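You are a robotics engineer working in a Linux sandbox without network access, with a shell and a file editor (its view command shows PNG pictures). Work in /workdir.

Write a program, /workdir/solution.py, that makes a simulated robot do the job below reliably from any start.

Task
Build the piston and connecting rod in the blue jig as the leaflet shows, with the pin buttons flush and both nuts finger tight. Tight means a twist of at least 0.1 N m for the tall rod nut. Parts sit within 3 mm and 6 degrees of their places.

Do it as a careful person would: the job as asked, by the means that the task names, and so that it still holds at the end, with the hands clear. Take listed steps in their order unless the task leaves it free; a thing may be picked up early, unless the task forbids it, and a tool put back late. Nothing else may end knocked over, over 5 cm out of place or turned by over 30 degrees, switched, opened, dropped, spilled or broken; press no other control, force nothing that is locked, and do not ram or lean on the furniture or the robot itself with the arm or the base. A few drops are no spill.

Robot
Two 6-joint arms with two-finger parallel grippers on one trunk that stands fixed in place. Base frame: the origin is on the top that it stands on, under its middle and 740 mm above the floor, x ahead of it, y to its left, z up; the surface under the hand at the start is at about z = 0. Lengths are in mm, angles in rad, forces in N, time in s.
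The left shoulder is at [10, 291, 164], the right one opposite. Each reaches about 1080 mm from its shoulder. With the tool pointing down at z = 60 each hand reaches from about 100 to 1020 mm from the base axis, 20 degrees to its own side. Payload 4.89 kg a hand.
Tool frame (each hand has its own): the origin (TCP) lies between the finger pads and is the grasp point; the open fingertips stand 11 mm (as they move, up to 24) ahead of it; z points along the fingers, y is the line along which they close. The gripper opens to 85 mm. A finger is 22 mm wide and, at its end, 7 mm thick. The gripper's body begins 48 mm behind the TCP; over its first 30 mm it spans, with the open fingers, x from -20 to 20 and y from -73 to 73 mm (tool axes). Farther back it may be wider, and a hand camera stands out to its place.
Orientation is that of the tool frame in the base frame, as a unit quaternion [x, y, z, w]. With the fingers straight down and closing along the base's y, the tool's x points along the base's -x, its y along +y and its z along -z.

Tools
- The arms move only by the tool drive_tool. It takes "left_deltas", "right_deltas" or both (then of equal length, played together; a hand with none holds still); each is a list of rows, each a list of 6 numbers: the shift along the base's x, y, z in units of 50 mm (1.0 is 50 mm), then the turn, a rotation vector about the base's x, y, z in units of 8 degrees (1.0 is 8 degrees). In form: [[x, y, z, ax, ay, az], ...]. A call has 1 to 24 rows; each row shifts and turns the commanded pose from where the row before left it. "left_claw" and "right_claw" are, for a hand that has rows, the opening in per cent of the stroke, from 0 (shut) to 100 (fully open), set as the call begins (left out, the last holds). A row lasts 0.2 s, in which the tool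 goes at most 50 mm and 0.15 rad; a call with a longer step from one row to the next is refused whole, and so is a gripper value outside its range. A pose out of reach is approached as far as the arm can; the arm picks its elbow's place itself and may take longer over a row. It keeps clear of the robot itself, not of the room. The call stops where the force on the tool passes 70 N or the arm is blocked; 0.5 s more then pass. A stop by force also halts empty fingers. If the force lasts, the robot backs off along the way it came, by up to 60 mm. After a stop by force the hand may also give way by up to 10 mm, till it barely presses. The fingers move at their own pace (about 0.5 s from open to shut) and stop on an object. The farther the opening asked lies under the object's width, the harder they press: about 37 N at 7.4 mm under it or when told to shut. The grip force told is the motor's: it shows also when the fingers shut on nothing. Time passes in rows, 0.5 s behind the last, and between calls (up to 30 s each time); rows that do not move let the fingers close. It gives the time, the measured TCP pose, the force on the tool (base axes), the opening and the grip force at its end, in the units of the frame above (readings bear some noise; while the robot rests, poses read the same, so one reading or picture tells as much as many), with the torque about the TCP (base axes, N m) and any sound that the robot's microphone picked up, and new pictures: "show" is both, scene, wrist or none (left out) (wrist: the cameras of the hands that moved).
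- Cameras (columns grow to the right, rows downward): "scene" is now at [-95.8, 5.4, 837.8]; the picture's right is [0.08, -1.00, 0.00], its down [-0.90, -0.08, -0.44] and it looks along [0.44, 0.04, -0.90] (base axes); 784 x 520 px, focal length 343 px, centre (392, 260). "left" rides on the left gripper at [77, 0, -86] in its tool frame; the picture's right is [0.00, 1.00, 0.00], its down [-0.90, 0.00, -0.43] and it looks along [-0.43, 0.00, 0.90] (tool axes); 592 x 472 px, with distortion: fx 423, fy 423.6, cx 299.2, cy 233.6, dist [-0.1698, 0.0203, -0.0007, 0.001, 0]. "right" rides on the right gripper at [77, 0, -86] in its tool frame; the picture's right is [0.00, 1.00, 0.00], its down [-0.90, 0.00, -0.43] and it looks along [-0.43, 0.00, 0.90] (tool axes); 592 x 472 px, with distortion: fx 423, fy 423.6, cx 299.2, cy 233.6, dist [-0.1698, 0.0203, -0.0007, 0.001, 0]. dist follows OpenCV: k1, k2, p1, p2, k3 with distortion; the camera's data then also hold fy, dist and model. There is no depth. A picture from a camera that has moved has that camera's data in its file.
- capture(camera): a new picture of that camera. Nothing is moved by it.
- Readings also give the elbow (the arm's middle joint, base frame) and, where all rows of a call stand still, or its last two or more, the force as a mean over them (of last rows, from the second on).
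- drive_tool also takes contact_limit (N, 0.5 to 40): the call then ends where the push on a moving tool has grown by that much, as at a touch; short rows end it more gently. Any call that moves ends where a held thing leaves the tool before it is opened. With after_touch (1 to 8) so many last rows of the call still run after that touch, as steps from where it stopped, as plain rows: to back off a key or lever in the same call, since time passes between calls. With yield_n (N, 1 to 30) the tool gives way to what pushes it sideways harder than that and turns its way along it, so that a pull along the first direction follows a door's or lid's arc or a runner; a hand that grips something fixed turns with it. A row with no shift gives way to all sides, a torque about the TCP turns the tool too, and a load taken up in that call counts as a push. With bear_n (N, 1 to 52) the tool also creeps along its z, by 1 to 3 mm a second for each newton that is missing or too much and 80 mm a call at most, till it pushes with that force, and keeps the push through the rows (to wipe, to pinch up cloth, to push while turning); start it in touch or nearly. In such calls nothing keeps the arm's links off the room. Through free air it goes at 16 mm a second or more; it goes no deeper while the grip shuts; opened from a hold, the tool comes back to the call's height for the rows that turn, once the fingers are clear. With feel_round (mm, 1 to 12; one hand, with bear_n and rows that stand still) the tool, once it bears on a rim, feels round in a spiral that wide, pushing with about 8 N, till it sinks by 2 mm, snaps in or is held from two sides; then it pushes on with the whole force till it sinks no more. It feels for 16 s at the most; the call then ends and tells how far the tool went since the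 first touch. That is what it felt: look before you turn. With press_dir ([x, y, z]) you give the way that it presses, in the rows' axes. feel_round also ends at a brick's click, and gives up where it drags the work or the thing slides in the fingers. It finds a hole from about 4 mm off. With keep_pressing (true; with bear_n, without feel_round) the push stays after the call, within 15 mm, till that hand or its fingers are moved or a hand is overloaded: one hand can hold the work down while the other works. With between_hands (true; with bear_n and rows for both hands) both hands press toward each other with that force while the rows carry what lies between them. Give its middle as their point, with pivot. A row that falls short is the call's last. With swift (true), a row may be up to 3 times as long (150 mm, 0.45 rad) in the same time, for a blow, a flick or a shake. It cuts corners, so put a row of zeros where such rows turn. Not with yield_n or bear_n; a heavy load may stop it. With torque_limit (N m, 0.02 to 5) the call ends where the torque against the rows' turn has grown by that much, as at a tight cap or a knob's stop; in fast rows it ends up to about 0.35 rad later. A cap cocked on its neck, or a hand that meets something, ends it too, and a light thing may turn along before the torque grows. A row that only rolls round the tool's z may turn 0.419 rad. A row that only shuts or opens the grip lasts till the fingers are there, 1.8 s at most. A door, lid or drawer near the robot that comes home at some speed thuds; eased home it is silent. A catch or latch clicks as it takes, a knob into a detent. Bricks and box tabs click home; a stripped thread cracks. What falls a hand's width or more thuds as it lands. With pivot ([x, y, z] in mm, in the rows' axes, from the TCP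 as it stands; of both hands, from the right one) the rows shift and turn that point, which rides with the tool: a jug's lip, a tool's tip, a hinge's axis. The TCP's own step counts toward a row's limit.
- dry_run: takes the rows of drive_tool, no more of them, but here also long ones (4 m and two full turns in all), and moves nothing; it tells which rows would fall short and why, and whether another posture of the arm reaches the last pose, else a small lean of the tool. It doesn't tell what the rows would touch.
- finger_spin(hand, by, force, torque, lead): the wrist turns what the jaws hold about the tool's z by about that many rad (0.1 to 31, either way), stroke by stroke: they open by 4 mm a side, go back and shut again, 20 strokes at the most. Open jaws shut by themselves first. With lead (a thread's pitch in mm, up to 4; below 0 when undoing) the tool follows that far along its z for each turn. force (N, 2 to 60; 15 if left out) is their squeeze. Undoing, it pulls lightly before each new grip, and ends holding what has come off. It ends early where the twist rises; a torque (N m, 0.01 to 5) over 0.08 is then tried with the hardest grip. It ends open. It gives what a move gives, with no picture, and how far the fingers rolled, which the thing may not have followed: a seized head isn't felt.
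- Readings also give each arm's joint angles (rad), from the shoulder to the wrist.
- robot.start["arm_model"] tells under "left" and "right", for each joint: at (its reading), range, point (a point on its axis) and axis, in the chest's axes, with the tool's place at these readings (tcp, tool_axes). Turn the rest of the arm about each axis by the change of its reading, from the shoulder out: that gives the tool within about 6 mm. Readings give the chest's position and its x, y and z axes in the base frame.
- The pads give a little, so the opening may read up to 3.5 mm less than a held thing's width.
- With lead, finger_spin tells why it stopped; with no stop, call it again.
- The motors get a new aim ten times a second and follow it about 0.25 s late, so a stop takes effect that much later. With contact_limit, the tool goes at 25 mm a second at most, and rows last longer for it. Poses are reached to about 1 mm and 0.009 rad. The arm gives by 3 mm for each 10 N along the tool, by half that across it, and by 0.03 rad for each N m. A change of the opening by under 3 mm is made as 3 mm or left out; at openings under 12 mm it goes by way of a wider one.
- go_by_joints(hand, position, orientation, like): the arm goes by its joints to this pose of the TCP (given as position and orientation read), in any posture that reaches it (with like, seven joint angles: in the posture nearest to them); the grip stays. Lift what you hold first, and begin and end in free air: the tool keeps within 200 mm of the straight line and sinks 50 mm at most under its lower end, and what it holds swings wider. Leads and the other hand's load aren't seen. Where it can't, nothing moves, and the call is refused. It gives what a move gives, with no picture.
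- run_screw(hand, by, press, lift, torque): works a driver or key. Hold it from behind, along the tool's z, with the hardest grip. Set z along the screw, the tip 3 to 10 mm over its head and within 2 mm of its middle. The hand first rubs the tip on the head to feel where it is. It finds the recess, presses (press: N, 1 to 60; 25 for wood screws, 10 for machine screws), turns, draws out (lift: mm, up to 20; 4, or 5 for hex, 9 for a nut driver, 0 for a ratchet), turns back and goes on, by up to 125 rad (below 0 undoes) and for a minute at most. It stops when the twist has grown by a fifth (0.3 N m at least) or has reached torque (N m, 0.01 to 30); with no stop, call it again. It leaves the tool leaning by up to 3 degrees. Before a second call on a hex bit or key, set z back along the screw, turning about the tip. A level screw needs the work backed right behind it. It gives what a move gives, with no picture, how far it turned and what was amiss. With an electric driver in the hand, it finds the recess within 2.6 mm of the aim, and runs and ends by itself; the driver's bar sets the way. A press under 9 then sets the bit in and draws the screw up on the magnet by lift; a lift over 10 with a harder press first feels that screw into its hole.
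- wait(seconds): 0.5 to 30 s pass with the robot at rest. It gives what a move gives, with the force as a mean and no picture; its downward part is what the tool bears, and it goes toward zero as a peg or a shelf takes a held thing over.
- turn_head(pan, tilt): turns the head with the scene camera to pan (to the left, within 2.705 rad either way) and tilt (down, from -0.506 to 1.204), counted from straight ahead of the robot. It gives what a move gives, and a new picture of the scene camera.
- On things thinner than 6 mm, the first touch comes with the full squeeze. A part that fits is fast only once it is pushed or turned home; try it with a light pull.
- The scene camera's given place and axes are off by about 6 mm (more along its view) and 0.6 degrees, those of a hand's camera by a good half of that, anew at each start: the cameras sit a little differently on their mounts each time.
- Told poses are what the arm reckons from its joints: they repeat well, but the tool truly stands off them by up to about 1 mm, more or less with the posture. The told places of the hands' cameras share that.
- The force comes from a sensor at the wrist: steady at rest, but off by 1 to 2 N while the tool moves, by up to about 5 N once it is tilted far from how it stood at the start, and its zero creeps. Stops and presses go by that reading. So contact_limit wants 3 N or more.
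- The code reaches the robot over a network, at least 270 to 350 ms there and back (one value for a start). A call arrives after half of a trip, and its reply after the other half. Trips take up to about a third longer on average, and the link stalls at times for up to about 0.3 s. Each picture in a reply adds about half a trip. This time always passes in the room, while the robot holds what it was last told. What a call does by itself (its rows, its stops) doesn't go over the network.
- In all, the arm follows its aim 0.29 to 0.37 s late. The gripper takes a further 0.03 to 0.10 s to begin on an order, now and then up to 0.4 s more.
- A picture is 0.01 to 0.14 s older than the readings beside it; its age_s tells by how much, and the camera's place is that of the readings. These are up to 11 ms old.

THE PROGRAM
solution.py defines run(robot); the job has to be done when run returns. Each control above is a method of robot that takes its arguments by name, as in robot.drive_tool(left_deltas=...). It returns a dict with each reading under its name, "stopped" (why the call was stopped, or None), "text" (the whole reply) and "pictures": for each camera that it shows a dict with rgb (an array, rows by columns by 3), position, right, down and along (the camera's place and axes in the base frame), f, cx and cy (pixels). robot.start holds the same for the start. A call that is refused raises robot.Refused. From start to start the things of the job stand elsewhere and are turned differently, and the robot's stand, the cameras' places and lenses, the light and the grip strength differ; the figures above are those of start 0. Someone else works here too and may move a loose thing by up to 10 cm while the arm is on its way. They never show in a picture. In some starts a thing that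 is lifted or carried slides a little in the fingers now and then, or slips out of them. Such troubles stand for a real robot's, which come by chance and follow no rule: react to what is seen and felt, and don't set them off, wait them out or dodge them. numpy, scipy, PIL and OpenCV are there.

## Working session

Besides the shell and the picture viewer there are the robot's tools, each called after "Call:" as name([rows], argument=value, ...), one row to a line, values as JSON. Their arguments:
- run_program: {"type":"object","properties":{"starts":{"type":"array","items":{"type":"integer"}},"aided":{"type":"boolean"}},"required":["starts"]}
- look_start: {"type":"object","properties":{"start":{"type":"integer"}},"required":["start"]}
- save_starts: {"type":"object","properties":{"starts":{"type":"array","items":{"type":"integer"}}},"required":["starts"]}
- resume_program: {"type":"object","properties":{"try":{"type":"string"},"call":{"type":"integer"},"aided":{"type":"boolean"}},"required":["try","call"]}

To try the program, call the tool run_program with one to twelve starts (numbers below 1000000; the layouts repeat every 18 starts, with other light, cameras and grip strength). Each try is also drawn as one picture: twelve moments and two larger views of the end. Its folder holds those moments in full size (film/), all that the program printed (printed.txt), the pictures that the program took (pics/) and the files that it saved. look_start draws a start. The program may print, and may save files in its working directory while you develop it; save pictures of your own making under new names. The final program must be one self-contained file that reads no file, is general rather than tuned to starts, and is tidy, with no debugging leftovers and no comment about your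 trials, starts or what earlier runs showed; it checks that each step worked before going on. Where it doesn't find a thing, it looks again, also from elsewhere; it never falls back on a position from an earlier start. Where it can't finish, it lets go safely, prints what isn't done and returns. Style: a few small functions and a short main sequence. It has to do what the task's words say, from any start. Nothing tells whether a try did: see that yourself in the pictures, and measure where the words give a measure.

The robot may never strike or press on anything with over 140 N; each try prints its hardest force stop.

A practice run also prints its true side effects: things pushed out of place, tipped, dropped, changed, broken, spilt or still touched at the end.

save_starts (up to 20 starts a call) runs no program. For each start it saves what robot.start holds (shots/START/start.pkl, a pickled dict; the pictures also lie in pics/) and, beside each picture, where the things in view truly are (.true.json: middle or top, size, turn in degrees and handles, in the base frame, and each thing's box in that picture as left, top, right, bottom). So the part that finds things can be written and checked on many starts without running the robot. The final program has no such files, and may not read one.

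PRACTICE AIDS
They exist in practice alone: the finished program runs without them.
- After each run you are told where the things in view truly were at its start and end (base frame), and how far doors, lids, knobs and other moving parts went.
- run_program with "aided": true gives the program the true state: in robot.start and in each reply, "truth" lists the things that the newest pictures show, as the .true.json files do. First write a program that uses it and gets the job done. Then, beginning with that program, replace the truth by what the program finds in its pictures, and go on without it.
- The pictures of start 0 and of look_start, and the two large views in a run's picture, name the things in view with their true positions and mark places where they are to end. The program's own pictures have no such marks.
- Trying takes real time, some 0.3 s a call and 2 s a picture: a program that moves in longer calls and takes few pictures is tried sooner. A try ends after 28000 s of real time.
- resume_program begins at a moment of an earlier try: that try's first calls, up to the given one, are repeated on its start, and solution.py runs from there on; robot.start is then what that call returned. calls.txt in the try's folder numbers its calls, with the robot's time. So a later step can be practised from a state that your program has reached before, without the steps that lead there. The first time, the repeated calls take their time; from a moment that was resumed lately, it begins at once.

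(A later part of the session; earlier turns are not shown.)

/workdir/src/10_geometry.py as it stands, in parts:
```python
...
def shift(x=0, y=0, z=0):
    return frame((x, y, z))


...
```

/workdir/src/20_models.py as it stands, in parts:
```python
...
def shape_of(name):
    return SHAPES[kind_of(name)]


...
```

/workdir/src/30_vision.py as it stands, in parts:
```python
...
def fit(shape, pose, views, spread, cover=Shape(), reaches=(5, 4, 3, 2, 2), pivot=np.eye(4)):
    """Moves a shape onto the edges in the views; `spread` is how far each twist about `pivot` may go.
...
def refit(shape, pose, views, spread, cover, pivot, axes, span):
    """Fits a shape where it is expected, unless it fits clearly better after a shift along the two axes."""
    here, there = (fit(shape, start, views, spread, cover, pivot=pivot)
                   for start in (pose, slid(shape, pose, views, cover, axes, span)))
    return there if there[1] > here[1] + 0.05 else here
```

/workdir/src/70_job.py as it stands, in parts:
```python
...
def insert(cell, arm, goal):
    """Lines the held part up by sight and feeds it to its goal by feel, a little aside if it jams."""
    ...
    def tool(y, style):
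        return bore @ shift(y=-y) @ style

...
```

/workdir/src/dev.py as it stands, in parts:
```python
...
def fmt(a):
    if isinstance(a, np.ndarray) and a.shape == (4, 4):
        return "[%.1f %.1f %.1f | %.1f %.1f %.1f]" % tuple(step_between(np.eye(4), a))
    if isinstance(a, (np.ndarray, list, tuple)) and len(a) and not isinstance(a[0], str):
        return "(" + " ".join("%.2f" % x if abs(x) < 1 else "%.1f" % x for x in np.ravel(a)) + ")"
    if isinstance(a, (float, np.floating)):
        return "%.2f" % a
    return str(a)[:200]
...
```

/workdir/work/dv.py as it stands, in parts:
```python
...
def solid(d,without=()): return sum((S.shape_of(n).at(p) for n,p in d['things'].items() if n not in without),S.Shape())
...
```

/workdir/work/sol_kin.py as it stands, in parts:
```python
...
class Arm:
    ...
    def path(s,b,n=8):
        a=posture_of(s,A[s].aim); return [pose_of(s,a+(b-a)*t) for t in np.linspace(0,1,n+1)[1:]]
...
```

```bash
cd /workdir
sed -n '/===== piston/,/===== lower shell/p' runs/017_start10/log.txt | cut -c1-200 | grep -v ' pic ' | awk '/fault/{n++; if(n>6 && n%6) next} {print}'
```

```text
 106.6 ===== piston cpu 74.33
 142.9 take piston left [0.0 -0.0 49.9 | -180.0 0.0 0.0] 70 0.00 (0.00 0.00)
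 142.9 confirm piston [-0.9 0.3 0.4 | -0.0 -0.0 -0.9] 0.85
 157.9 in hand piston [-0.3 -0.0 0.6 | -0.0 -0.1 0.1] 0.76
 157.9 sighted jig [-0.4 0.1 -0.0 | -0.0 -0.0 0.1] 0.68
 167.9 insert piston (0.00 0.00) 0.00 (-0.60 -0.20 0.10)
 172.0 sighted jig [-0.6 0.1 0.6 | 0.0 -0.0 0.0] 0.64
 172.0 inspect piston [-0.4 -0.5 0.2 | -0.0 0.1 -0.2] 0.67
 172.0 ===== rod cpu 78.53
 183.7 take rod left [0.0 0.0 9.6 | 127.3 -127.3 0.0] 85 0 (0.00 0.00)
 183.7 confirm rack [-0.1 0.8 0.1 | -0.0 -0.0 0.2] 0.67
 183.7 confirm rod [-0.0 -0.1 0.0 | -0.0 -0.0 0.0] 0.69
 196.4 in hand rod [-1.2 0.0 1.0 | -0.3 0.1 -0.1] 0.57
 196.4 sighted jig [0.0 0.1 0.1 | -0.0 0.0 0.1] 0.65
 207.3 insert rod (0.00 0.00) 0.24 (-0.10 -1.1 -2.7)
 211.4 sighted jig [-0.3 0.5 0.3 | -0.0 0.0 0.0] 0.60
 211.4 inspect rod [-0.3 -0.3 0.7 | -0.3 -0.3 -0.3] 0.71
 211.4 ===== pin cpu 84.13
 222.2 take pin left [0.0 25.1 18.0 | 119.3 -119.3 15.7] 28 7 (15.0 15.0)
 222.2 confirm pin board [-0.1 1.0 -0.3 | 0.0 -0.0 -0.0] 0.80
 222.2 confirm pin [0.0 0.1 -0.0 | -0.0 0.0 -0.0] 0.64
 244.2 in hand pin [-3.8 0.2 6.4 | -0.2 -4.2 0.7] 0.68
 244.2 sighted piston [-0.5 -0.6 0.3 | -0.0 -0.0 -0.0] 0.70
 248.7 insert pin (0.00 0.00) 24.45 (-0.10 0.00 -1.2)
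 250.6 in hand pin [-1.0 0.0 0.3 | -0.1 0.5 0.1] 0.59
 250.6 sighted piston [-0.2 0.4 0.3 | -0.0 -0.0 -0.0] 0.74
 257.6 insert pin (0.00 0.00) 25.77 (-0.20 1.2 -1.7)
 259.5 in hand pin [-0.8 -0.0 0.5 | -0.0 0.3 0.0] 0.58
 259.5 sighted piston [-0.1 0.3 0.3 | -0.0 -0.0 -0.1] 0.70
 266.6 insert pin (1.0 0.00) 26.33 (0.30 1.2 -1.6)
 268.6 in hand pin [-0.3 0.0 0.5 | 0.0 -1.5 -0.1] 0.59
 268.6 sighted piston [-0.0 0.4 0.3 | -0.0 0.0 0.1] 0.75
 275.7 insert pin (-1.0 0.00) 26.76 (-0.30 1.6 -2.7)
 277.6 in hand pin [-0.6 -0.0 0.4 | 0.0 -0.6 -0.0] 0.60
 277.6 sighted piston [0.6 0.4 0.3 | -0.0 -0.0 0.2] 0.73
 284.5 insert pin (0.00 1.0) 28.09 (0.30 0.60 -1.2)
 286.1 in hand pin [-0.5 -0.0 0.4 | 0.1 0.6 -0.2] 0.59
 286.1 sighted piston [0.8 0.3 0.3 | -0.0 0.0 0.4] 0.73
 293.1 insert pin (0.00 -1.0) 27.41 (-0.50 2.1 -2.9)
 294.9 SETBACK the pin does not go in
 305.1 in hand pin [-0.2 -0.0 0.0 | 0.1 -0.5 -0.2] 0.48
 305.1 sighted pin board [-0.6 -0.5 -0.2 | 0.0 -0.0 -0.0] 0.81
 312.9 insert pin (0.00 0.00) -4.66 (-0.50 0.10 0.00)
 317.0 sighted pin board [-0.5 -0.4 -0.3 | -0.0 -0.0 -0.0] 0.85
 317.0 inspect pin [-0.0 -0.0 0.0 | -0.0 0.0 -0.4] 0.35
 330.8 take pin left [0.0 25.1 18.0 | 119.3 119.3 -15.7] 28 7 (15.0 15.0)
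 330.8 confirm pin [-0.5 -5.4 0.0 | -0.0 -0.0 0.0] 0.63
 338.4 SETBACK the left arm did not get there (stopped in row 9 (left hand): the force on the tool changed by as much as was asked; the commanded p)
 347.2 locate pin [209.5 255.4 38.9 | 0.0 0.0 177.2] 0.65
 359.8 closely pin [207.4 256.1 38.9 | 0.0 0.0 177.2] 0.56
 359.8 fault left left hand would fall short: row 7 (row 7: the arm would meet the robot's body; short by 199.0 mm and 0.0 rad; another posture of the arm reaches the l
 359.8 fault left left hand would fall short: row 9 (row 9: the arm would meet the robot's body; short by 200.0 mm and 0.0 rad; another posture of the arm reaches the l
 359.8 fault left left hand would fall short: row 7 (row 7: the arm would meet the robot's body; short by 199.0 mm and 0.0 rad; another posture of the arm reaches the l
 359.8 fault left left hand would fall short: row 9 (row 9: the arm would meet the robot's body; short by 200.0 mm and 0.0 rad; another posture of the arm reaches the l
 359.8 fault left left hand would fall short: row 9 (row 9: the arm would meet the robot's body; short by 200.0 mm and 0.0 rad; another posture of the arm reaches the l
 359.8 fault left left hand would fall short: row 7 (row 7: the arm would meet the robot's body; short by 199.0 mm and 0.0 rad; another posture of the arm reaches the l
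 380.9 fault right right hand would fall short: row 8 (row 8: the arm would meet the other arm; short by 22.0 mm and 0.0 rad; another posture of the arm reaches the last
 399.1 take pin left [-0.0 -14.5 21.6 | 119.3 119.3 -15.7] 28 7 (15.0 15.0)
 399.1 confirm pin [0.3 -1.0 -0.0 | 0.0 -0.0 -0.4] 0.57
 410.9 in hand pin [0.3 0.1 0.6 | 0.1 0.3 0.6] 0.67
 410.9 sighted pin board [-0.7 -1.1 -0.3 | 0.0 -0.0 -0.1] 0.70
 419.1 insert pin (0.00 0.00) -0.69 (-0.40 0.20 0.90)
 423.5 sighted pin board [-0.9 -1.1 -0.2 | 0.0 -0.0 -0.1] 0.67
 423.5 inspect pin [0.0 -0.2 0.2 | -1.4 0.0 -0.2] 0.61
 431.7 take pin left [0.0 25.1 18.0 | 119.3 119.3 -15.7] 28 7 (16.4 15.0)
 431.7 confirm pin [-1.4 -1.8 -0.1 | 0.0 0.0 -0.3] 0.61
 453.5 in hand pin [0.2 0.0 0.1 | -0.1 0.9 -0.2] 0.45
 453.5 sighted piston [-0.2 -0.3 -0.0 | 0.0 -0.0 -0.0] 0.35
 457.9 insert pin (0.00 0.00) 23.94 (-0.40 1.1 -1.0)
 459.8 in hand pin [0.0 0.0 0.0 | -0.0 -0.4 -0.1] 0.44
 459.8 sighted piston [0.1 0.2 0.0 | -0.0 -0.0 0.0] 0.34
 464.4 insert pin (0.00 0.00) 22.62 (0.00 -0.30 -0.50)
 466.2 in hand pin [-0.1 -0.0 0.1 | 0.0 -0.1 0.0] 0.41
 466.2 sighted piston [0.2 -0.3 -0.0 | 0.0 -0.0 0.1] 0.38
 472.0 insert pin (1.0 0.00) 22.81 (0.30 0.20 0.00)
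 473.8 in hand pin [-0.0 -0.0 0.1 | 0.0 -0.6 0.1] 0.45
 473.8 sighted piston [0.5 -0.6 -0.1 | 0.0 -0.0 0.1] 0.38
 478.4 insert pin (-1.0 0.00) 21.80 (-0.10 0.10 0.00)
 480.5 in hand pin [0.0 0.0 0.1 | 0.0 -0.7 0.1] 0.45
 480.5 sighted piston [-0.4 -0.1 -0.0 | 0.0 -0.0 -0.1] 0.39
 488.4 insert pin (0.00 1.0) 4.56 (-1.6 -1.2 -0.70)
 491.0 in hand pin [-0.1 -0.0 0.1 | 0.0 -0.1 0.1] 0.50
 491.0 sighted piston [-0.3 1.7 0.2 | -0.0 -0.0 -0.0] 0.40
 496.5 insert pin (0.00 -1.0) 27.03 (-0.60 0.20 -0.50)
 498.4 SETBACK the pin does not go in
 502.4 in hand pin [-0.4 0.0 -1.2 | -0.0 0.4 0.0] 0.53
 502.4 sighted piston [0.1 -0.5 -0.0 | 0.0 -0.0 0.1] 0.39
 509.1 insert pin (0.00 0.00) 3.97 (-1.1 -1.9 -0.30)
 511.7 in hand pin [0.0 -0.0 0.1 | 0.0 -0.8 0.1] 0.39
 511.7 sighted piston [-0.1 1.5 0.2 | -0.0 -0.0 -0.0] 0.46
 519.6 insert pin (0.00 0.00) 5.39 (-0.60 -1.0 -0.10)
 522.3 in hand pin [-0.0 0.0 0.0 | -0.0 -0.9 -0.1] 0.49
 522.3 sighted piston [-0.1 1.2 0.1 | -0.0 -0.0 0.1] 0.52
 530.8 insert pin (1.0 0.00) -3.36 (-0.40 0.80 0.10)
 535.1 sighted piston [0.0 1.8 0.1 | -0.0 -0.0 0.1] 0.71
 535.1 inspect pin [-0.0 -0.1 0.1 | 0.1 0.0 0.1] 0.54
 545.4 press -1 [-0.0 -19.3 18.4 | -115.2 115.2 22.4] 26.34 (-0.30 0.00 -0.90)
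 547.9 ===== pin buttons cpu 118.55
 561.8 take first button left [-9.5 -12.7 16.5 | 111.1 119.3 46.0] 28 8.50 (35.3 15.0)
 561.8 confirm pin board [-0.9 -1.3 -0.0 | 0.0 0.0 -0.1] 0.73
 561.8 confirm first button [0.1 -0.4 0.0 | 0.0 0.0 0.1] 0.45
 575.9 in hand first button [-0.7 -0.0 2.4 | 0.0 1.6 0.0] 0.40
 575.9 sighted piston [-0.0 0.2 0.2 | -0.0 -0.0 -0.3] 0.76
 580.7 insert first button (0.00 0.00) -3.69 (-0.30 5.6 0.40)
 585.4 sighted piston [0.4 0.7 0.2 | 0.0 -0.0 -0.1] 0.81
 585.4 inspect first button [0.1 0.5 -0.1 | -0.2 -0.0 -0.1] 0.52
 603.8 press -1 [-0.0 -19.3 18.4 | -115.2 115.2 22.4] 26.24 (-0.20 -0.40 -1.3)
 611.8 take second button right [-0.0 -12.7 19.0 | -119.3 119.3 15.7] 28 8.50 (19.0 15.0)
 611.8 confirm bearing board [0.4 0.5 0.7 | -0.0 0.0 -0.1] 0.77
 611.8 confirm second button [-0.2 -0.0 -0.0 | 0.0 -0.0 -0.0] 0.78
 626.3 in hand second button [-1.2 -0.0 1.6 | 0.0 1.9 0.0] 0.52
 626.3 sighted piston [0.7 -1.8 0.1 | 0.0 0.0 -0.0] 0.74
 631.1 insert second button (0.00 0.00) -3.86 (-1.0 -5.3 1.1)
 635.6 sighted piston [0.3 -1.4 0.1 | -0.0 0.0 -0.0] 0.83
 635.6 inspect second button [-0.1 0.5 0.6 | -0.4 0.0 0.0] 0.29
 642.9 locate second button [273.8 -52.6 62.9 | 0.0 0.0 9.1] 0.46
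 660.2 closely second button [272.6 -47.4 62.9 | 5.7 -0.1 1.0] 0.69
 671.7 press 1 [-0.0 -21.6 15.5 | -110.4 110.4 29.6] 23.85 (-3.1 -9.2 0.70)
 675.6 brass (86.2 48.6 6.9) (108.3 89.2 79.6)
 680.2 brass (90.0 52.0 12.5) (127.6 100.4 88.4)
 680.2 ===== lower shell cpu 130.77
```

```bash
cd /workdir; cat > work/t_hand.py <<'EOF'
import sys,glob,re,numpy as np
sys.path.insert(0,'work'); import dv; S=dv.S
from numpy.linalg import inv
for run in sys.argv[1:]:
    lines=open(f'runs/{run}/log.txt').read().split('\n')
    nominal=None
    for i,l in enumerate(lines):
        if ' in hand ' in l:
            n=int(lines[i-1].split()[2]); v,d=dv.get(run,n); name=d['holds']
            if any(' take ' in x for x in lines[max(0,i-9):i]) and not any('in hand' in x for x in lines[i-5:i]) or nominal is None: nominal=d['grip']
            shape=S.shape_of(name); exp=v.tool@inv(nominal); pivot=nominal@S.shift(z=18); cover=dv.solid(d)
            p0,q0=S.fit(shape,exp,[v],(0.3,0.2,0.3,0.3,0.5,0.3),cover,pivot=pivot)
            p1,q1=S.refit(shape,exp,[v],(1.5,0.2,1.5,0.7,5,0.7),cover,pivot,v.tool[:3,[0,2]].T,8)
            print(run[4:],n,name.ljust(13),'still %.2f'%q0,S.fmt(inv(exp@pivot)@p0@pivot),' free %.2f'%q1,S.fmt(inv(exp@pivot)@p1@pivot))
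EOF
OMP_NUM_THREADS=1 python3 work/t_hand.py 017_start0 017_start4 017_start10
```

```text
start0 18 piston        still 0.37 [-0.0 0.1 -0.1 | -0.0 0.3 -0.0]  free 0.70 [0.7 0.0 1.1 | -0.2 -0.2 -0.1]
start0 21 rod           still 0.60 [-0.7 -0.0 0.1 | -0.1 -0.0 0.1]  free 0.65 [-1.1 0.1 0.5 | -0.2 0.1 0.0]
start0 22 rod           still 0.60 [-0.7 0.0 0.1 | -0.1 -0.0 0.1]  free 0.64 [-1.0 0.1 0.4 | -0.2 0.1 0.0]
start0 23 rod           still 0.61 [-0.7 0.0 0.1 | -0.1 -0.0 0.1]  free 0.65 [-1.0 0.1 0.4 | -0.2 0.1 0.0]
start0 26 pin           still 0.52 [-0.0 0.1 -0.0 | -0.0 -0.3 -0.1]  free 0.57 [-0.1 0.0 0.3 | -0.1 -0.6 -0.4]
start0 29 first button  still 0.45 [0.0 0.0 0.0 | -0.0 -0.0 0.0]  free 0.45 [-0.1 0.0 0.2 | -0.0 -0.3 0.1]
start0 32 second button still 0.26 [0.0 -0.0 0.0 | 0.0 0.0 0.0]  free 0.53 [0.5 -0.0 1.1 | 0.0 0.4 0.1]
start0 37 lower shell   still 0.54 [-0.1 -0.1 -0.1 | -0.1 -0.2 0.2]  free 0.56 [-0.7 -0.1 0.6 | -0.2 -0.8 0.5]
start0 40 gauge         still 0.55 [0.0 0.0 0.0 | 0.0 -0.0 0.0]  free 0.56 [0.0 0.0 -0.0 | 0.0 -0.2 0.1]
start0 43 upper shell   still 0.56 [0.1 -0.1 0.0 | 0.0 0.2 -0.0]  free 0.56 [-0.0 -0.1 -0.3 | 0.1 1.3 -0.1]
start0 46 cap           still 0.56 [0.1 -0.0 0.1 | -0.0 0.2 -0.2]  free 0.60 [0.9 -0.0 -1.0 | 0.0 0.4 -0.4]
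start0 49 first nut     still 0.77 [-0.4 0.0 -0.3 | 0.0 -0.1 0.0]  free 0.75 [-0.3 0.0 -0.6 | 0.0 -0.1 -0.0]
start0 54 second nut    still 0.67 [-0.1 0.0 -0.1 | -0.0 -0.1 -0.0]  free 0.64 [-0.1 -0.0 -0.2 | 0.0 -1.0 -0.0]
start4 18 piston        still 0.72 [-0.4 0.1 0.3 | -0.0 0.0 -0.0]  free 0.82 [-0.8 0.1 0.7 | -0.1 -0.3 -0.1]
start4 21 piston        still 0.67 [-0.2 0.0 0.1 | 0.0 -0.1 -0.0]  free 0.74 [-0.7 0.0 0.5 | -0.1 -0.7 -0.1]
start4 22 piston        still 0.55 [0.0 0.0 0.1 | 0.0 -0.0 -0.0]  free 0.67 [-1.4 0.0 0.9 | -0.1 1.0 -0.2]
start4 23 piston        still 0.53 [-0.0 -0.1 0.2 | 0.0 0.3 -0.0]  free 0.69 [-0.9 -0.0 0.5 | 0.2 2.5 -0.2]
start4 26 rod           still 0.61 [0.7 0.0 0.7 | 0.1 0.2 0.1]  free 0.63 [0.8 -0.0 0.7 | 0.3 0.2 0.4]
start4 27 rod           still 0.18 [0.1 0.1 0.0 | -0.0 -0.2 -0.0]  free 0.38 [3.1 0.0 9.3 | -0.0 0.2 0.8]
start4 28 rod           still 0.15 [0.1 0.1 0.0 | 0.1 0.1 -0.0]  free 0.35 [3.1 -0.1 8.6 | 0.5 0.6 0.5]
start4 29 rod           still 0.17 [-0.1 0.1 -0.0 | 0.2 -0.0 -0.1]  free 0.35 [2.8 -0.1 10.4 | 0.4 1.0 0.2]
start4 32 pin           still 0.54 [0.1 -0.1 0.1 | 0.0 0.2 0.0]  free 0.75 [-1.4 -0.0 2.8 | 0.1 -1.4 0.2]
start4 35 first button  still 0.33 [0.2 -0.0 0.1 | 0.0 -0.1 -0.0]  free 0.50 [0.2 -0.0 2.5 | 0.1 1.1 -0.2]
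start4 38 second button still 0.51 [-0.1 0.0 -0.1 | -0.0 -0.1 0.0]  free 0.48 [-0.4 0.0 -0.2 | -0.0 3.1 -0.0]
start4 43 lower shell   still 0.24 [-0.1 0.1 -0.1 | 0.0 0.0 0.0]  free 0.36 [3.7 0.0 -0.0 | -0.0 -0.3 -0.1]
start4 46 gauge         still 0.70 [-0.1 0.0 -0.1 | 0.0 -0.0 0.0]  free 0.73 [-0.3 -0.0 0.2 | -0.1 -1.2 0.1]
start4 49 upper shell   still 0.50 [0.3 -0.0 0.1 | 0.0 0.2 0.0]  free 0.57 [-1.2 0.0 0.5 | 0.1 5.7 -0.1]
start4 52 cap           still 0.29 [-0.4 -0.1 -0.4 | -0.1 0.1 0.0]  free 0.68 [-0.8 -0.0 -1.3 | -0.1 -0.6 -0.1]
start4 55 first nut     still 0.79 [-0.2 -0.0 -0.2 | 0.0 -0.0 -0.0]  free 0.81 [-0.2 -0.0 -0.2 | 0.1 -0.1 -0.1]
start4 60 second nut    still 0.63 [-0.4 0.0 -0.2 | 0.0 0.1 0.0]  free 0.82 [0.1 -0.0 -1.6 | 0.0 0.4 0.0]
start10 18 piston        still 0.76 [-0.0 0.0 0.3 | -0.0 0.1 0.0]  free 0.76 [-0.3 -0.0 0.6 | -0.0 -0.1 0.1]
start10 21 rod           still 0.54 [-0.3 0.3 0.0 | 0.1 -0.3 0.0]  free 0.57 [-1.2 0.0 1.0 | -0.3 0.1 -0.1]
start10 24 pin           still 0.23 [0.1 -0.0 0.0 | 0.0 -0.0 -0.0]  free 0.68 [-3.8 0.2 6.4 | -0.2 -4.2 0.7]
start10 25 pin           still 0.19 [-0.0 0.0 0.0 | -0.0 0.0 0.0]  free 0.63 [-3.8 0.2 6.3 | -0.3 1.8 0.8]
start10 26 pin           still 0.20 [0.0 0.0 0.0 | 0.0 -0.0 -0.0]  free 0.53 [-5.6 0.2 7.4 | -0.3 -2.6 0.8]
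start10 27 pin           still 0.23 [0.0 0.0 0.0 | -0.0 -0.0 0.0]  free 0.51 [-5.3 0.2 7.2 | -0.3 -0.6 0.8]
start10 28 pin           still 0.26 [0.1 0.0 0.1 | -0.0 -0.0 -0.0]  free 0.41 [-0.5 0.1 1.0 | -0.1 -0.2 0.3]
start10 29 pin           still 0.26 [0.1 0.0 0.1 | -0.0 -0.0 0.0]  free 0.57 [-5.0 0.2 6.1 | -0.2 3.4 0.8]
start10 30 pin           still 0.57 [-0.0 0.0 -0.0 | -0.0 0.0 -0.0]  free 0.56 [-0.6 0.0 -0.0 | 0.0 -2.3 -0.1]
start10 37 pin           still 0.57 [0.2 0.2 0.1 | 0.0 -0.2 0.2]  free 0.67 [0.3 0.1 0.6 | 0.1 0.3 0.6]
start10 40 pin           still 0.37 [0.1 0.0 0.1 | -0.0 0.0 -0.0]  free 0.52 [0.2 0.0 0.1 | -0.1 0.9 -0.2]
start10 41 pin           still 0.49 [0.1 0.0 0.1 | -0.0 0.1 -0.0]  free 0.55 [0.2 0.0 0.2 | -0.1 0.6 -0.2]
start10 42 pin           still 0.50 [0.2 0.0 0.2 | -0.0 0.2 -0.0]  free 0.53 [0.2 0.0 0.2 | -0.0 0.3 -0.1]
start10 43 pin           still 0.56 [0.2 -0.0 0.2 | -0.0 0.0 -0.0]  free 0.57 [0.2 0.0 0.3 | -0.0 -0.2 -0.0]
start10 44 pin           still 0.35 [-0.0 -0.0 -0.0 | 0.0 -0.1 0.0]  free 0.55 [0.3 -0.0 0.3 | 0.0 -0.8 0.0]
start10 45 pin           still 0.39 [-0.0 -0.1 -0.0 | 0.0 -0.1 0.0]  free 0.51 [0.3 -0.0 0.3 | 0.0 -0.9 0.1]
start10 46 pin           still 0.30 [-0.0 0.0 -0.0 | -0.0 -0.0 -0.0]  free 0.50 [-0.5 0.0 -0.4 | 0.0 -0.7 0.1]
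start10 47 pin           still 0.22 [-0.0 0.0 -0.0 | -0.0 0.0 -0.0]  free 0.51 [-0.5 -0.0 -0.3 | 0.1 -1.5 0.2]
start10 48 pin           still 0.31 [-0.1 -0.0 -0.1 | -0.0 -0.0 -0.0]  free 0.55 [-0.5 -0.0 -0.3 | 0.0 -2.4 0.1]
start10 51 first button  still 0.30 [0.1 -0.0 0.1 | 0.0 -0.1 -0.0]  free 0.40 [-0.7 -0.0 2.4 | 0.0 1.6 0.0]
start10 54 second button still 0.42 [0.1 -0.0 0.1 | 0.0 0.0 0.0]  free 0.52 [-1.2 -0.0 1.6 | 0.0 1.9 0.0]
start10 62 lower shell   still 0.34 [0.1 -0.1 0.0 | 0.0 0.0 0.1]  free 0.50 [-0.1 -0.2 -0.3 | 0.7 -2.4 0.0]
start10 65 gauge         still 0.71 [0.1 -0.1 0.0 | -0.0 0.0 -0.0]  free 0.75 [0.2 -0.1 -0.2 | -0.3 -0.9 -0.1]
start10 68 upper shell   still 0.55 [0.1 0.0 0.0 | 0.0 0.2 -0.0]  free 0.58 [-0.1 0.0 -0.5 | -0.0 1.9 -0.0]
start10 71 cap           still 0.58 [-0.1 0.0 -0.0 | 0.0 0.3 -0.1]  free 0.60 [-0.2 0.0 0.1 | -0.1 0.6 -0.1]
start10 74 first nut     still 0.29 [0.3 0.0 0.2 | 0.0 0.2 -0.0]  free 0.69 [0.6 0.0 1.4 | 0.0 -2.9 0.0]
start10 79 second nut    still 0.67 [0.2 0.0 0.2 | 0.0 -0.1 0.0]  free 0.68 [0.0 -0.0 0.6 | 0.1 -0.6 0.0]
```

```bash
cd /workdir; sed -n '/===== piston/,/===== pin /p' runs/017_start4/log.txt | cut -c1-170 ; OMP_NUM_THREADS=1 python3 work/dv.py 017_start10 24,40,51 -s 2.5 -r 90 -z 35 -c 3
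```

```text
 104.6 ===== piston cpu 69.88
 141.1 take piston left [0.0 0.0 49.9 | 177.3 31.3 -0.0] 70 10.00 (0.00 0.00)
 141.1 pic 17 left
 141.1 confirm piston [-0.4 -0.3 0.4 | -0.0 -0.0 0.5] 0.84
 155.8 pic 18 left
 155.8 in hand piston [-0.8 0.1 0.7 | -0.1 -0.3 -0.1] 0.82
 160.4 insert piston (0.00 0.00) -0.00 (0.10 0.70 0.90)
 164.7 pic 19 left
 164.7 inspect piston [0.8 -0.0 0.4 | 0.0 -0.1 -0.3] 0.86
 171.6 take piston left [0.0 -0.0 49.9 | -180.0 0.0 0.0] 70 0.00 (0.15 0.00)
 171.6 pic 20 left
 171.6 confirm piston [0.0 -0.1 0.0 | -0.0 -0.0 -1.7] 0.85
 190.3 pic 21 left
 190.3 in hand piston [-0.7 0.0 0.5 | -0.1 -0.7 -0.1] 0.74
 190.3 sighted jig [0.2 -0.0 0.0 | -0.0 0.0 -0.2] 0.65
 203.9 insert piston (0.00 0.00) 3.69 (-0.40 0.50 -1.8)
 209.8 pic 22 left
 209.8 in hand piston [-0.3 0.1 0.3 | -0.1 -0.3 0.1] 0.53
 209.8 sighted jig [0.2 0.0 0.1 | -0.0 0.0 -0.3] 0.64
 222.4 insert piston (0.00 0.00) 2.83 (-1.2 -1.2 -0.40)
 228.2 pic 23 left
 228.2 in hand piston [-0.1 0.0 0.2 | 0.0 0.5 -0.1] 0.46
 228.2 sighted jig [0.4 0.1 0.0 | -0.0 -0.0 -0.2] 0.68
 241.7 insert piston (1.0 0.00) 2.47 (-0.10 -2.1 -1.3)
 245.9 pic 24 left
 245.9 sighted jig [0.4 0.2 0.3 | -0.0 -0.0 -0.1] 0.58
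 245.9 inspect piston [0.5 0.0 0.1 | 0.6 -1.3 -0.2] 0.77
 245.9 ===== rod cpu 87.68
 261.4 take rod left [0.0 0.0 9.6 | 127.3 127.3 -0.0] 85 0 (0.00 0.00)
 261.4 pic 25 left
 261.4 confirm rack [-0.4 -0.2 -0.0 | 0.0 -0.0 0.2] 0.70
 261.4 confirm rod [-0.0 -0.0 -0.0 | 0.0 -0.0 -0.0] 0.71
 278.4 pic 26 left
 278.4 in hand rod [0.8 -0.0 0.7 | 0.3 0.2 0.4] 0.63
 278.4 sighted jig [0.1 -0.1 -0.0 | -0.0 -0.0 -0.1] 0.66
 288.9 insert rod (0.00 0.00) 12.92 (0.00 0.20 -2.6)
 293.8 pic 27 left
 293.8 in hand rod [2.3 -0.0 8.6 | -0.3 0.0 0.5] 0.39
 293.8 sighted jig [-0.0 -0.0 0.0 | -0.0 -0.0 0.1] 0.71
 306.7 insert rod (0.00 0.00) 14.59 (-0.10 -0.10 -2.3)
 311.5 pic 28 left
 311.5 in hand rod [-2.2 -0.1 3.2 | 0.9 1.0 -0.9] 0.62
 311.5 sighted jig [-0.1 -0.2 -0.0 | -0.0 -0.0 0.0] 0.69
 322.1 insert rod (1.0 0.00) 7.41 (0.70 -1.5 -4.2)
 327.1 pic 29 left
 327.1 in hand rod [0.1 0.0 0.1 | -0.1 1.7 -0.1] 0.63
 327.1 sighted jig [0.1 -0.2 -0.0 | -0.0 0.0 0.0] 0.71
 340.8 insert rod (-1.0 0.00) 0.48 (0.00 0.10 -1.8)
 344.8 pic 30 left
 344.8 sighted jig [-0.1 -0.2 0.1 | -0.0 0.0 0.0] 0.65
 344.8 inspect rod [0.3 -0.1 0.7 | 0.2 -0.0 0.5] 0.72
 344.8 ===== pin cpu 98.00
```

View /workdir/work/m.png

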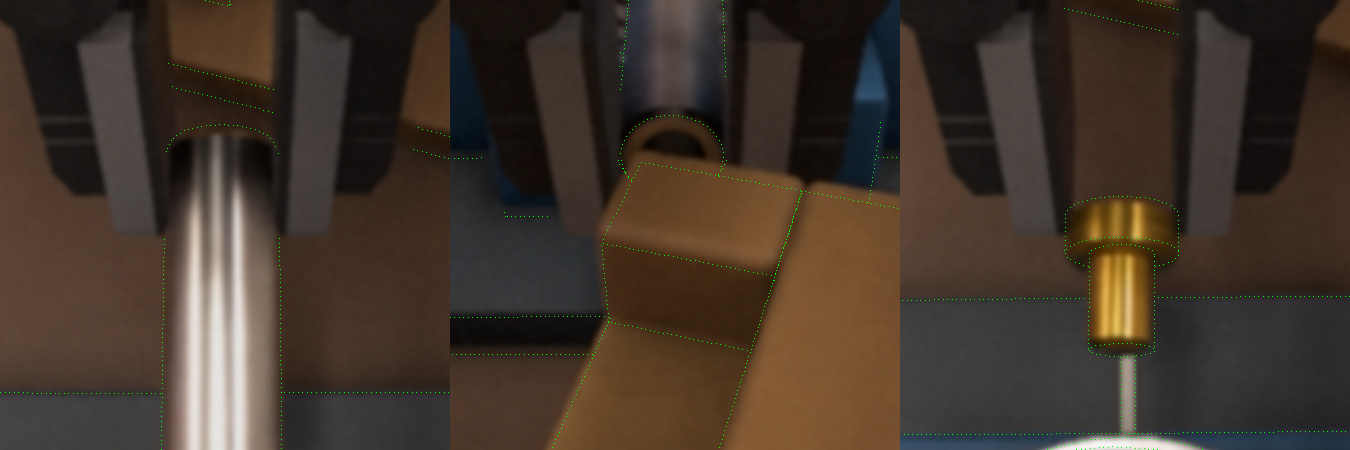

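```bash
cd /workdir; awk '$1>186 && $1<345' runs/017_start4/moves.txt | cut -c1-175; OMP_NUM_THREADS=1 python3 work/dv.py 017_start4 26,27,29 -s 0.8 -c 3
```

```text
 186.7 left n4 [150.6 110.9 230.4 | -129.1 -124.8 0.2] miss (0.46 0.23 0.43 0.10 0.37 0.07) F (-0.10 -0.10 -1.9) w 56.1  
 190.3 left n13 [272.1 -68.1 208.5 | 179.8 0.0 -0.4] miss (0.05 0.87 0.62 -0.23 0.23 -0.02) F (-0.10 0.30 -1.1) w 56.1  
 193.2 left n1 [271.9 -69.3 207.8 | -179.7 0.5 -1.3] miss (-0.49 -0.36 -0.61 0.27 -0.15 -0.11) F (-0.30 0.40 -1.4) w 56.1  
 194.4 left n1 [272.0 -69.4 208.5 | -179.8 0.5 -1.3] miss (-0.39 -0.46 0.09 0.16 -0.15 -0.11) F (-0.50 0.50 -1.6) w 56.1  
 195.6 left n1 [272.9 -68.3 208.3 | -179.8 0.5 -1.3] miss (0.51 0.64 -0.11 0.16 -0.15 -0.11) F (-0.50 0.20 -1.4) w 56.1  
 201.4 left n24 [272.8 -68.6 112.0 | 179.8 -0.5 1.3] miss (0.35 0.27 -1.1 -0.32 -0.13 -0.10) F (0.00 0.80 -0.90) w 56.1 {'contact_limit': 8} 
 203.9 left n8 [272.8 -69.4 90.1 | 179.8 -0.5 1.3] miss (0.41 -0.45 8.7 -0.30 -0.15 -0.11) F (-0.40 0.50 -1.8) w 56.1 {'contact_limit': 8} stopped in row 8 (left hand): the fo
 209.8 left n24 [272.3 -68.2 207.5 | -179.8 0.5 -0.5] miss (-0.09 0.74 -0.91 0.16 0.31 -0.11) F (0.10 0.60 -2.2) w 56.1 {'contact_limit': 25} 
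 212.8 left n1 [273.3 -68.1 207.9 | -179.7 0.5 -1.3] miss (0.76 0.83 -0.87 0.16 0.16 -0.14) F (-0.50 0.60 -2.3) w 56.1  
 213.9 left n1 [272.2 -69.4 208.6 | -179.7 0.5 -1.3] miss (-0.34 -0.47 -0.17 0.16 0.16 -0.14) F (0.00 0.70 -2.0) w 56.1  
 219.8 left n24 [272.7 -69.2 112.4 | -179.7 0.5 -1.3] miss (0.21 -0.20 -1.1 0.14 0.14 -0.12) F (-0.40 0.50 -1.5) w 56.1 {'contact_limit': 8} 
 222.4 left n8 [272.6 -69.5 89.6 | -179.9 0.7 -1.1] miss (0.07 -0.56 7.8 -0.07 0.28 -0.25) F (-1.2 -1.2 -0.40) w 56.1 {'contact_limit': 8} stopped in row 8 (left hand): the fo
 228.2 left n24 [272.2 -68.8 209.4 | -179.7 -0.2 -1.3] miss (-0.34 0.13 0.63 0.16 0.16 0.32) F (-0.20 0.40 -2.5) w 55.7 {'contact_limit': 25} 
 230.9 left n1 [272.0 -67.7 210.2 | -179.7 -0.2 -0.5] miss (-0.57 0.34 1.3 0.20 0.09 0.30) F (0.30 0.30 -2.5) w 55.7  
 232.2 left n1 [273.2 -67.7 209.1 | -179.7 -0.2 -0.5] miss (0.63 0.34 0.17 0.20 0.09 0.30) F (0.00 0.70 -2.2) w 55.7  
 233.3 left n1 [272.2 -69.0 208.8 | -179.7 -0.2 -0.5] miss (-0.37 -0.96 -0.13 0.20 0.09 0.30) F (0.40 0.80 -2.4) w 55.7  
 239.1 left n24 [272.8 -68.4 113.0 | 180.0 -0.5 0.9] miss (0.28 -0.24 -0.67 -0.16 -0.15 -0.20) F (0.30 0.50 -1.6) w 55.7 {'contact_limit': 8} 
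 241.7 left n8 [272.1 -69.5 89.4 | 179.7 -0.5 0.9] miss (-0.46 -1.5 7.5 -0.48 -0.13 -0.16) F (-0.10 -2.1 -1.3) w 55.7 {'contact_limit': 8} stopped in row 8 (left hand): the fo
 243.1 left n1 [271.8 -68.5 89.3 | -179.8 0.5 -0.9] miss (-0.30 1.0 -0.10 0.57 -0.00 0.00) F (0.00 0.40 -0.20) w 64.5  
 245.9 left n9 [272.3 -68.0 128.9 | 179.7 -0.5 1.1] miss (0.60 1.3 -0.50 -0.00 -0.11 0.00) F (-0.30 0.30 -1.2) w 64.5 {'contact_limit': 25} 
 251.3 left n2 [272.4 -68.2 189.3 | 179.5 -0.4 1.1] miss (0.70 1.1 -0.10 -0.12 -0.11 0.11) F (0.10 1.0 -1.0) w 64.5  
 252.7 left n1 [272.4 -68.2 189.1 | 179.7 -0.5 1.1] miss (0.35 0.53 -0.25 0.06 -0.06 -0.06) F (0.00 0.90 -0.80) w 85.1  
 258.5 left n24 [316.7 49.4 189.3 | -12.2 179.2 -0.5] miss (0.61 0.72 -0.09 -0.28 -0.22 0.42) F (-0.60 -0.30 -0.40) w 85.1  
 261.4 left n9 [320.8 81.6 164.5 | 92.8 -154.2 -0.0] miss (-0.31 -0.04 0.35 -0.00 -0.00 -0.03) F (-0.50 0.60 0.30) w 85.1  
 264.5 left n1 [322.0 81.7 164.5 | 92.7 -154.3 -0.0] miss (0.38 0.09 0.36 -0.00 -0.00 -0.29) F (-0.50 1.2 0.60) w 85.1  
 267.3 left n9 [322.0 81.5 123.3 | 93.3 -153.8 -0.2] miss (0.38 -0.11 -0.84 0.04 0.16 0.22) F (0.00 0.70 -0.50) w 85.1 {'contact_limit': 9} 
 268.5 left n1 [322.1 81.5 123.4 | 93.3 -153.8 -0.2] miss (0.48 -0.11 -0.74 0.04 0.16 0.22) F (-0.10 0.60 -0.30) w 85.1  
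 269.8 left n1 [321.9 81.7 124.4 | 93.3 -153.8 -0.2] miss (0.28 0.09 0.26 0.04 0.16 0.22) F (0.20 0.60 -0.50) w 85.1  
 271.8 left n1 [321.8 81.7 124.6 | 93.4 -153.9 -0.0] miss (0.04 0.04 0.33 -0.02 -0.08 0.11) F (-0.90 0.50 -0.20) w 73.9  
 273.7 left n4 [321.7 81.9 138.6 | 92.8 -154.2 -0.0] miss (0.08 0.29 -0.54 -0.00 -0.00 -0.20) F (-0.60 0.40 -2.6) w 73.9 {'contact_limit': 20} 
 276.1 left n4 [321.3 82.2 288.7 | 92.8 -154.2 -0.0] miss (-0.32 0.59 -0.44 -0.00 -0.00 -0.20) F (0.30 -0.10 -3.2) w 73.9  
 278.4 left n6 [272.1 -69.3 267.2 | 127.4 -127.2 -0.2] miss (0.05 -0.33 -0.37 0.08 0.08 0.06) F (0.30 0.60 -2.2) w 73.9  
 281.6 left n1 [271.9 -67.7 268.7 | 127.4 -127.2 -0.2] miss (-0.09 0.42 0.42 -0.09 -0.20 -0.26) F (-0.20 0.50 -2.9) w 73.9  
 287.4 left n24 [272.3 -68.4 174.7 | 127.4 -127.2 -0.2] miss (0.32 -0.32 -0.93 -0.08 -0.18 -0.24) F (-0.30 0.10 -2.5) w 64.5 {'contact_limit': 8} 
 288.9 left n5 [272.3 -68.6 174.2 | 127.4 -127.2 -0.2] miss (0.32 -0.48 17.9 -0.09 -0.20 -0.26) F (0.00 0.20 -2.6) w 64.5 {'contact_limit': 8} stopped in row 3 (left hand): th
 293.8 left n19 [272.0 -67.9 269.1 | 127.8 -126.3 -0.7] miss (0.01 0.22 0.82 -0.09 0.29 0.30) F (-0.10 0.40 -3.3) w 64.5 {'contact_limit': 25} 
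 296.9 left n1 [271.8 -66.0 277.7 | 128.5 -126.0 -0.2] miss (-0.23 -0.04 0.79 -0.09 0.07 0.13) F (0.10 -0.10 -3.3) w 64.5  
 298.2 left n1 [271.8 -65.9 277.6 | 128.5 -126.0 -0.2] miss (-0.23 0.06 0.69 -0.09 0.07 0.13) F (0.20 0.00 -3.3) w 64.5  
 299.4 left n1 [271.8 -65.9 277.6 | 128.5 -126.0 -0.2] miss (-0.23 0.06 0.69 -0.09 0.07 0.13) F (0.10 -0.30 -3.1) w 64.5  
 305.2 left n24 [272.8 -66.4 185.1 | -128.5 125.9 -0.0] miss (0.80 -0.44 0.82 -0.08 -0.10 0.12) F (-1.0 0.00 2.6) w 64.5 {'contact_limit': 8} 
 306.7 left n5 [272.5 -66.4 184.5 | -128.5 125.9 -0.5] miss (0.48 -0.43 19.6 -0.33 -0.33 0.13) F (-0.10 -0.10 -2.3) w 64.5 {'contact_limit': 8} stopped in row 3 (left hand): t
 311.5 left n19 [272.0 -65.9 277.7 | -128.4 125.9 0.9] miss (-0.03 0.06 0.79 0.39 0.24 0.13) F (0.30 0.10 -3.0) w 64.5 {'contact_limit': 25} 
 314.5 left n1 [272.4 -67.0 280.3 | -127.4 127.0 3.1] miss (0.04 0.40 0.31 0.26 0.36 0.14) F (-0.10 0.50 -3.4) w 64.5  
 320.3 left n24 [272.5 -67.9 186.9 | -126.5 127.2 3.1] miss (0.14 -0.53 -0.43 0.56 0.01 -0.36) F (0.30 -0.70 -2.4) w 64.5 {'contact_limit': 8} 
 322.1 left n5 [272.6 -68.7 180.4 | -126.4 127.1 3.0] miss (0.24 -1.3 12.4 0.66 -0.04 -0.35) F (0.70 -1.5 -4.2) w 64.5 {'contact_limit': 8} stopped in row 4 (left hand): the f
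 327.1 left n20 [272.1 -65.4 280.4 | -127.0 127.2 2.3] miss (-0.26 2.0 0.41 0.02 -0.04 -0.10) F (-0.10 -0.20 -3.6) w 64.5 {'contact_limit': 25} 
 330.3 left n1 [272.4 -67.9 280.3 | -126.3 126.4 4.1] miss (0.24 1.9 0.18 -0.13 0.11 0.03) F (-0.50 0.90 -2.7) w 64.5  
 331.5 left n1 [272.5 -69.1 280.6 | -126.3 126.4 4.1] miss (0.34 0.68 0.48 -0.13 0.11 0.03) F (0.10 0.80 -2.5) w 64.5  
 332.7 left n1 [272.6 -69.1 280.6 | -126.3 126.4 4.1] miss (0.44 0.68 0.48 -0.13 0.11 0.03) F (0.20 0.80 -2.8) w 64.5  
 338.6 left n24 [272.2 -69.0 187.1 | -126.3 126.4 4.1] miss (0.00 0.72 -0.37 -0.12 0.10 0.03) F (0.00 -0.10 -2.3) w 64.5 {'contact_limit': 8} 
 340.8 left n5 [272.4 -69.3 173.6 | -126.3 126.4 4.1] miss (0.24 0.48 5.5 -0.13 0.11 0.03) F (0.00 0.10 -1.8) w 64.5 {'contact_limit': 8} stopped in row 5 (left hand): the for
 342.1 left n1 [272.4 -69.3 173.7 | -126.3 126.4 4.1] miss (0.00 0.00 0.10 0.00 0.00 0.00) F (-0.10 0.00 0.10) w 72.8  
 344.8 left n8 [273.0 -70.3 213.1 | -126.3 126.4 4.1] miss (-0.08 0.92 -0.45 0.00 0.00 0.00) F (-0.20 0.40 -0.80) w 72.8 {'contact_limit': 25} 
```

View /workdir/work/m.png

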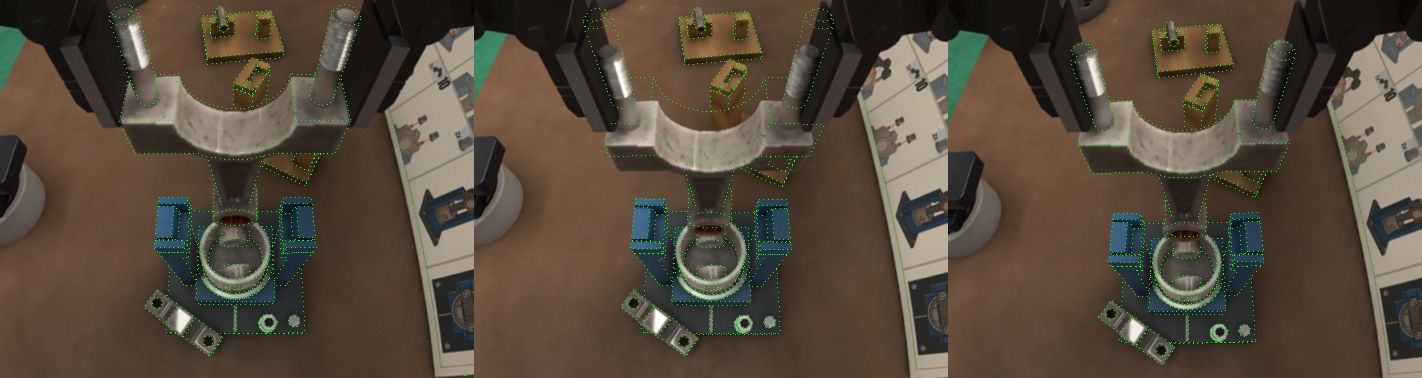

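```bash
cd /workdir
OMP_NUM_THREADS=1 python3 work/dv.py 017_start4 21,22,43 -s 0.85 -c 3
```

```text
(no output)
```

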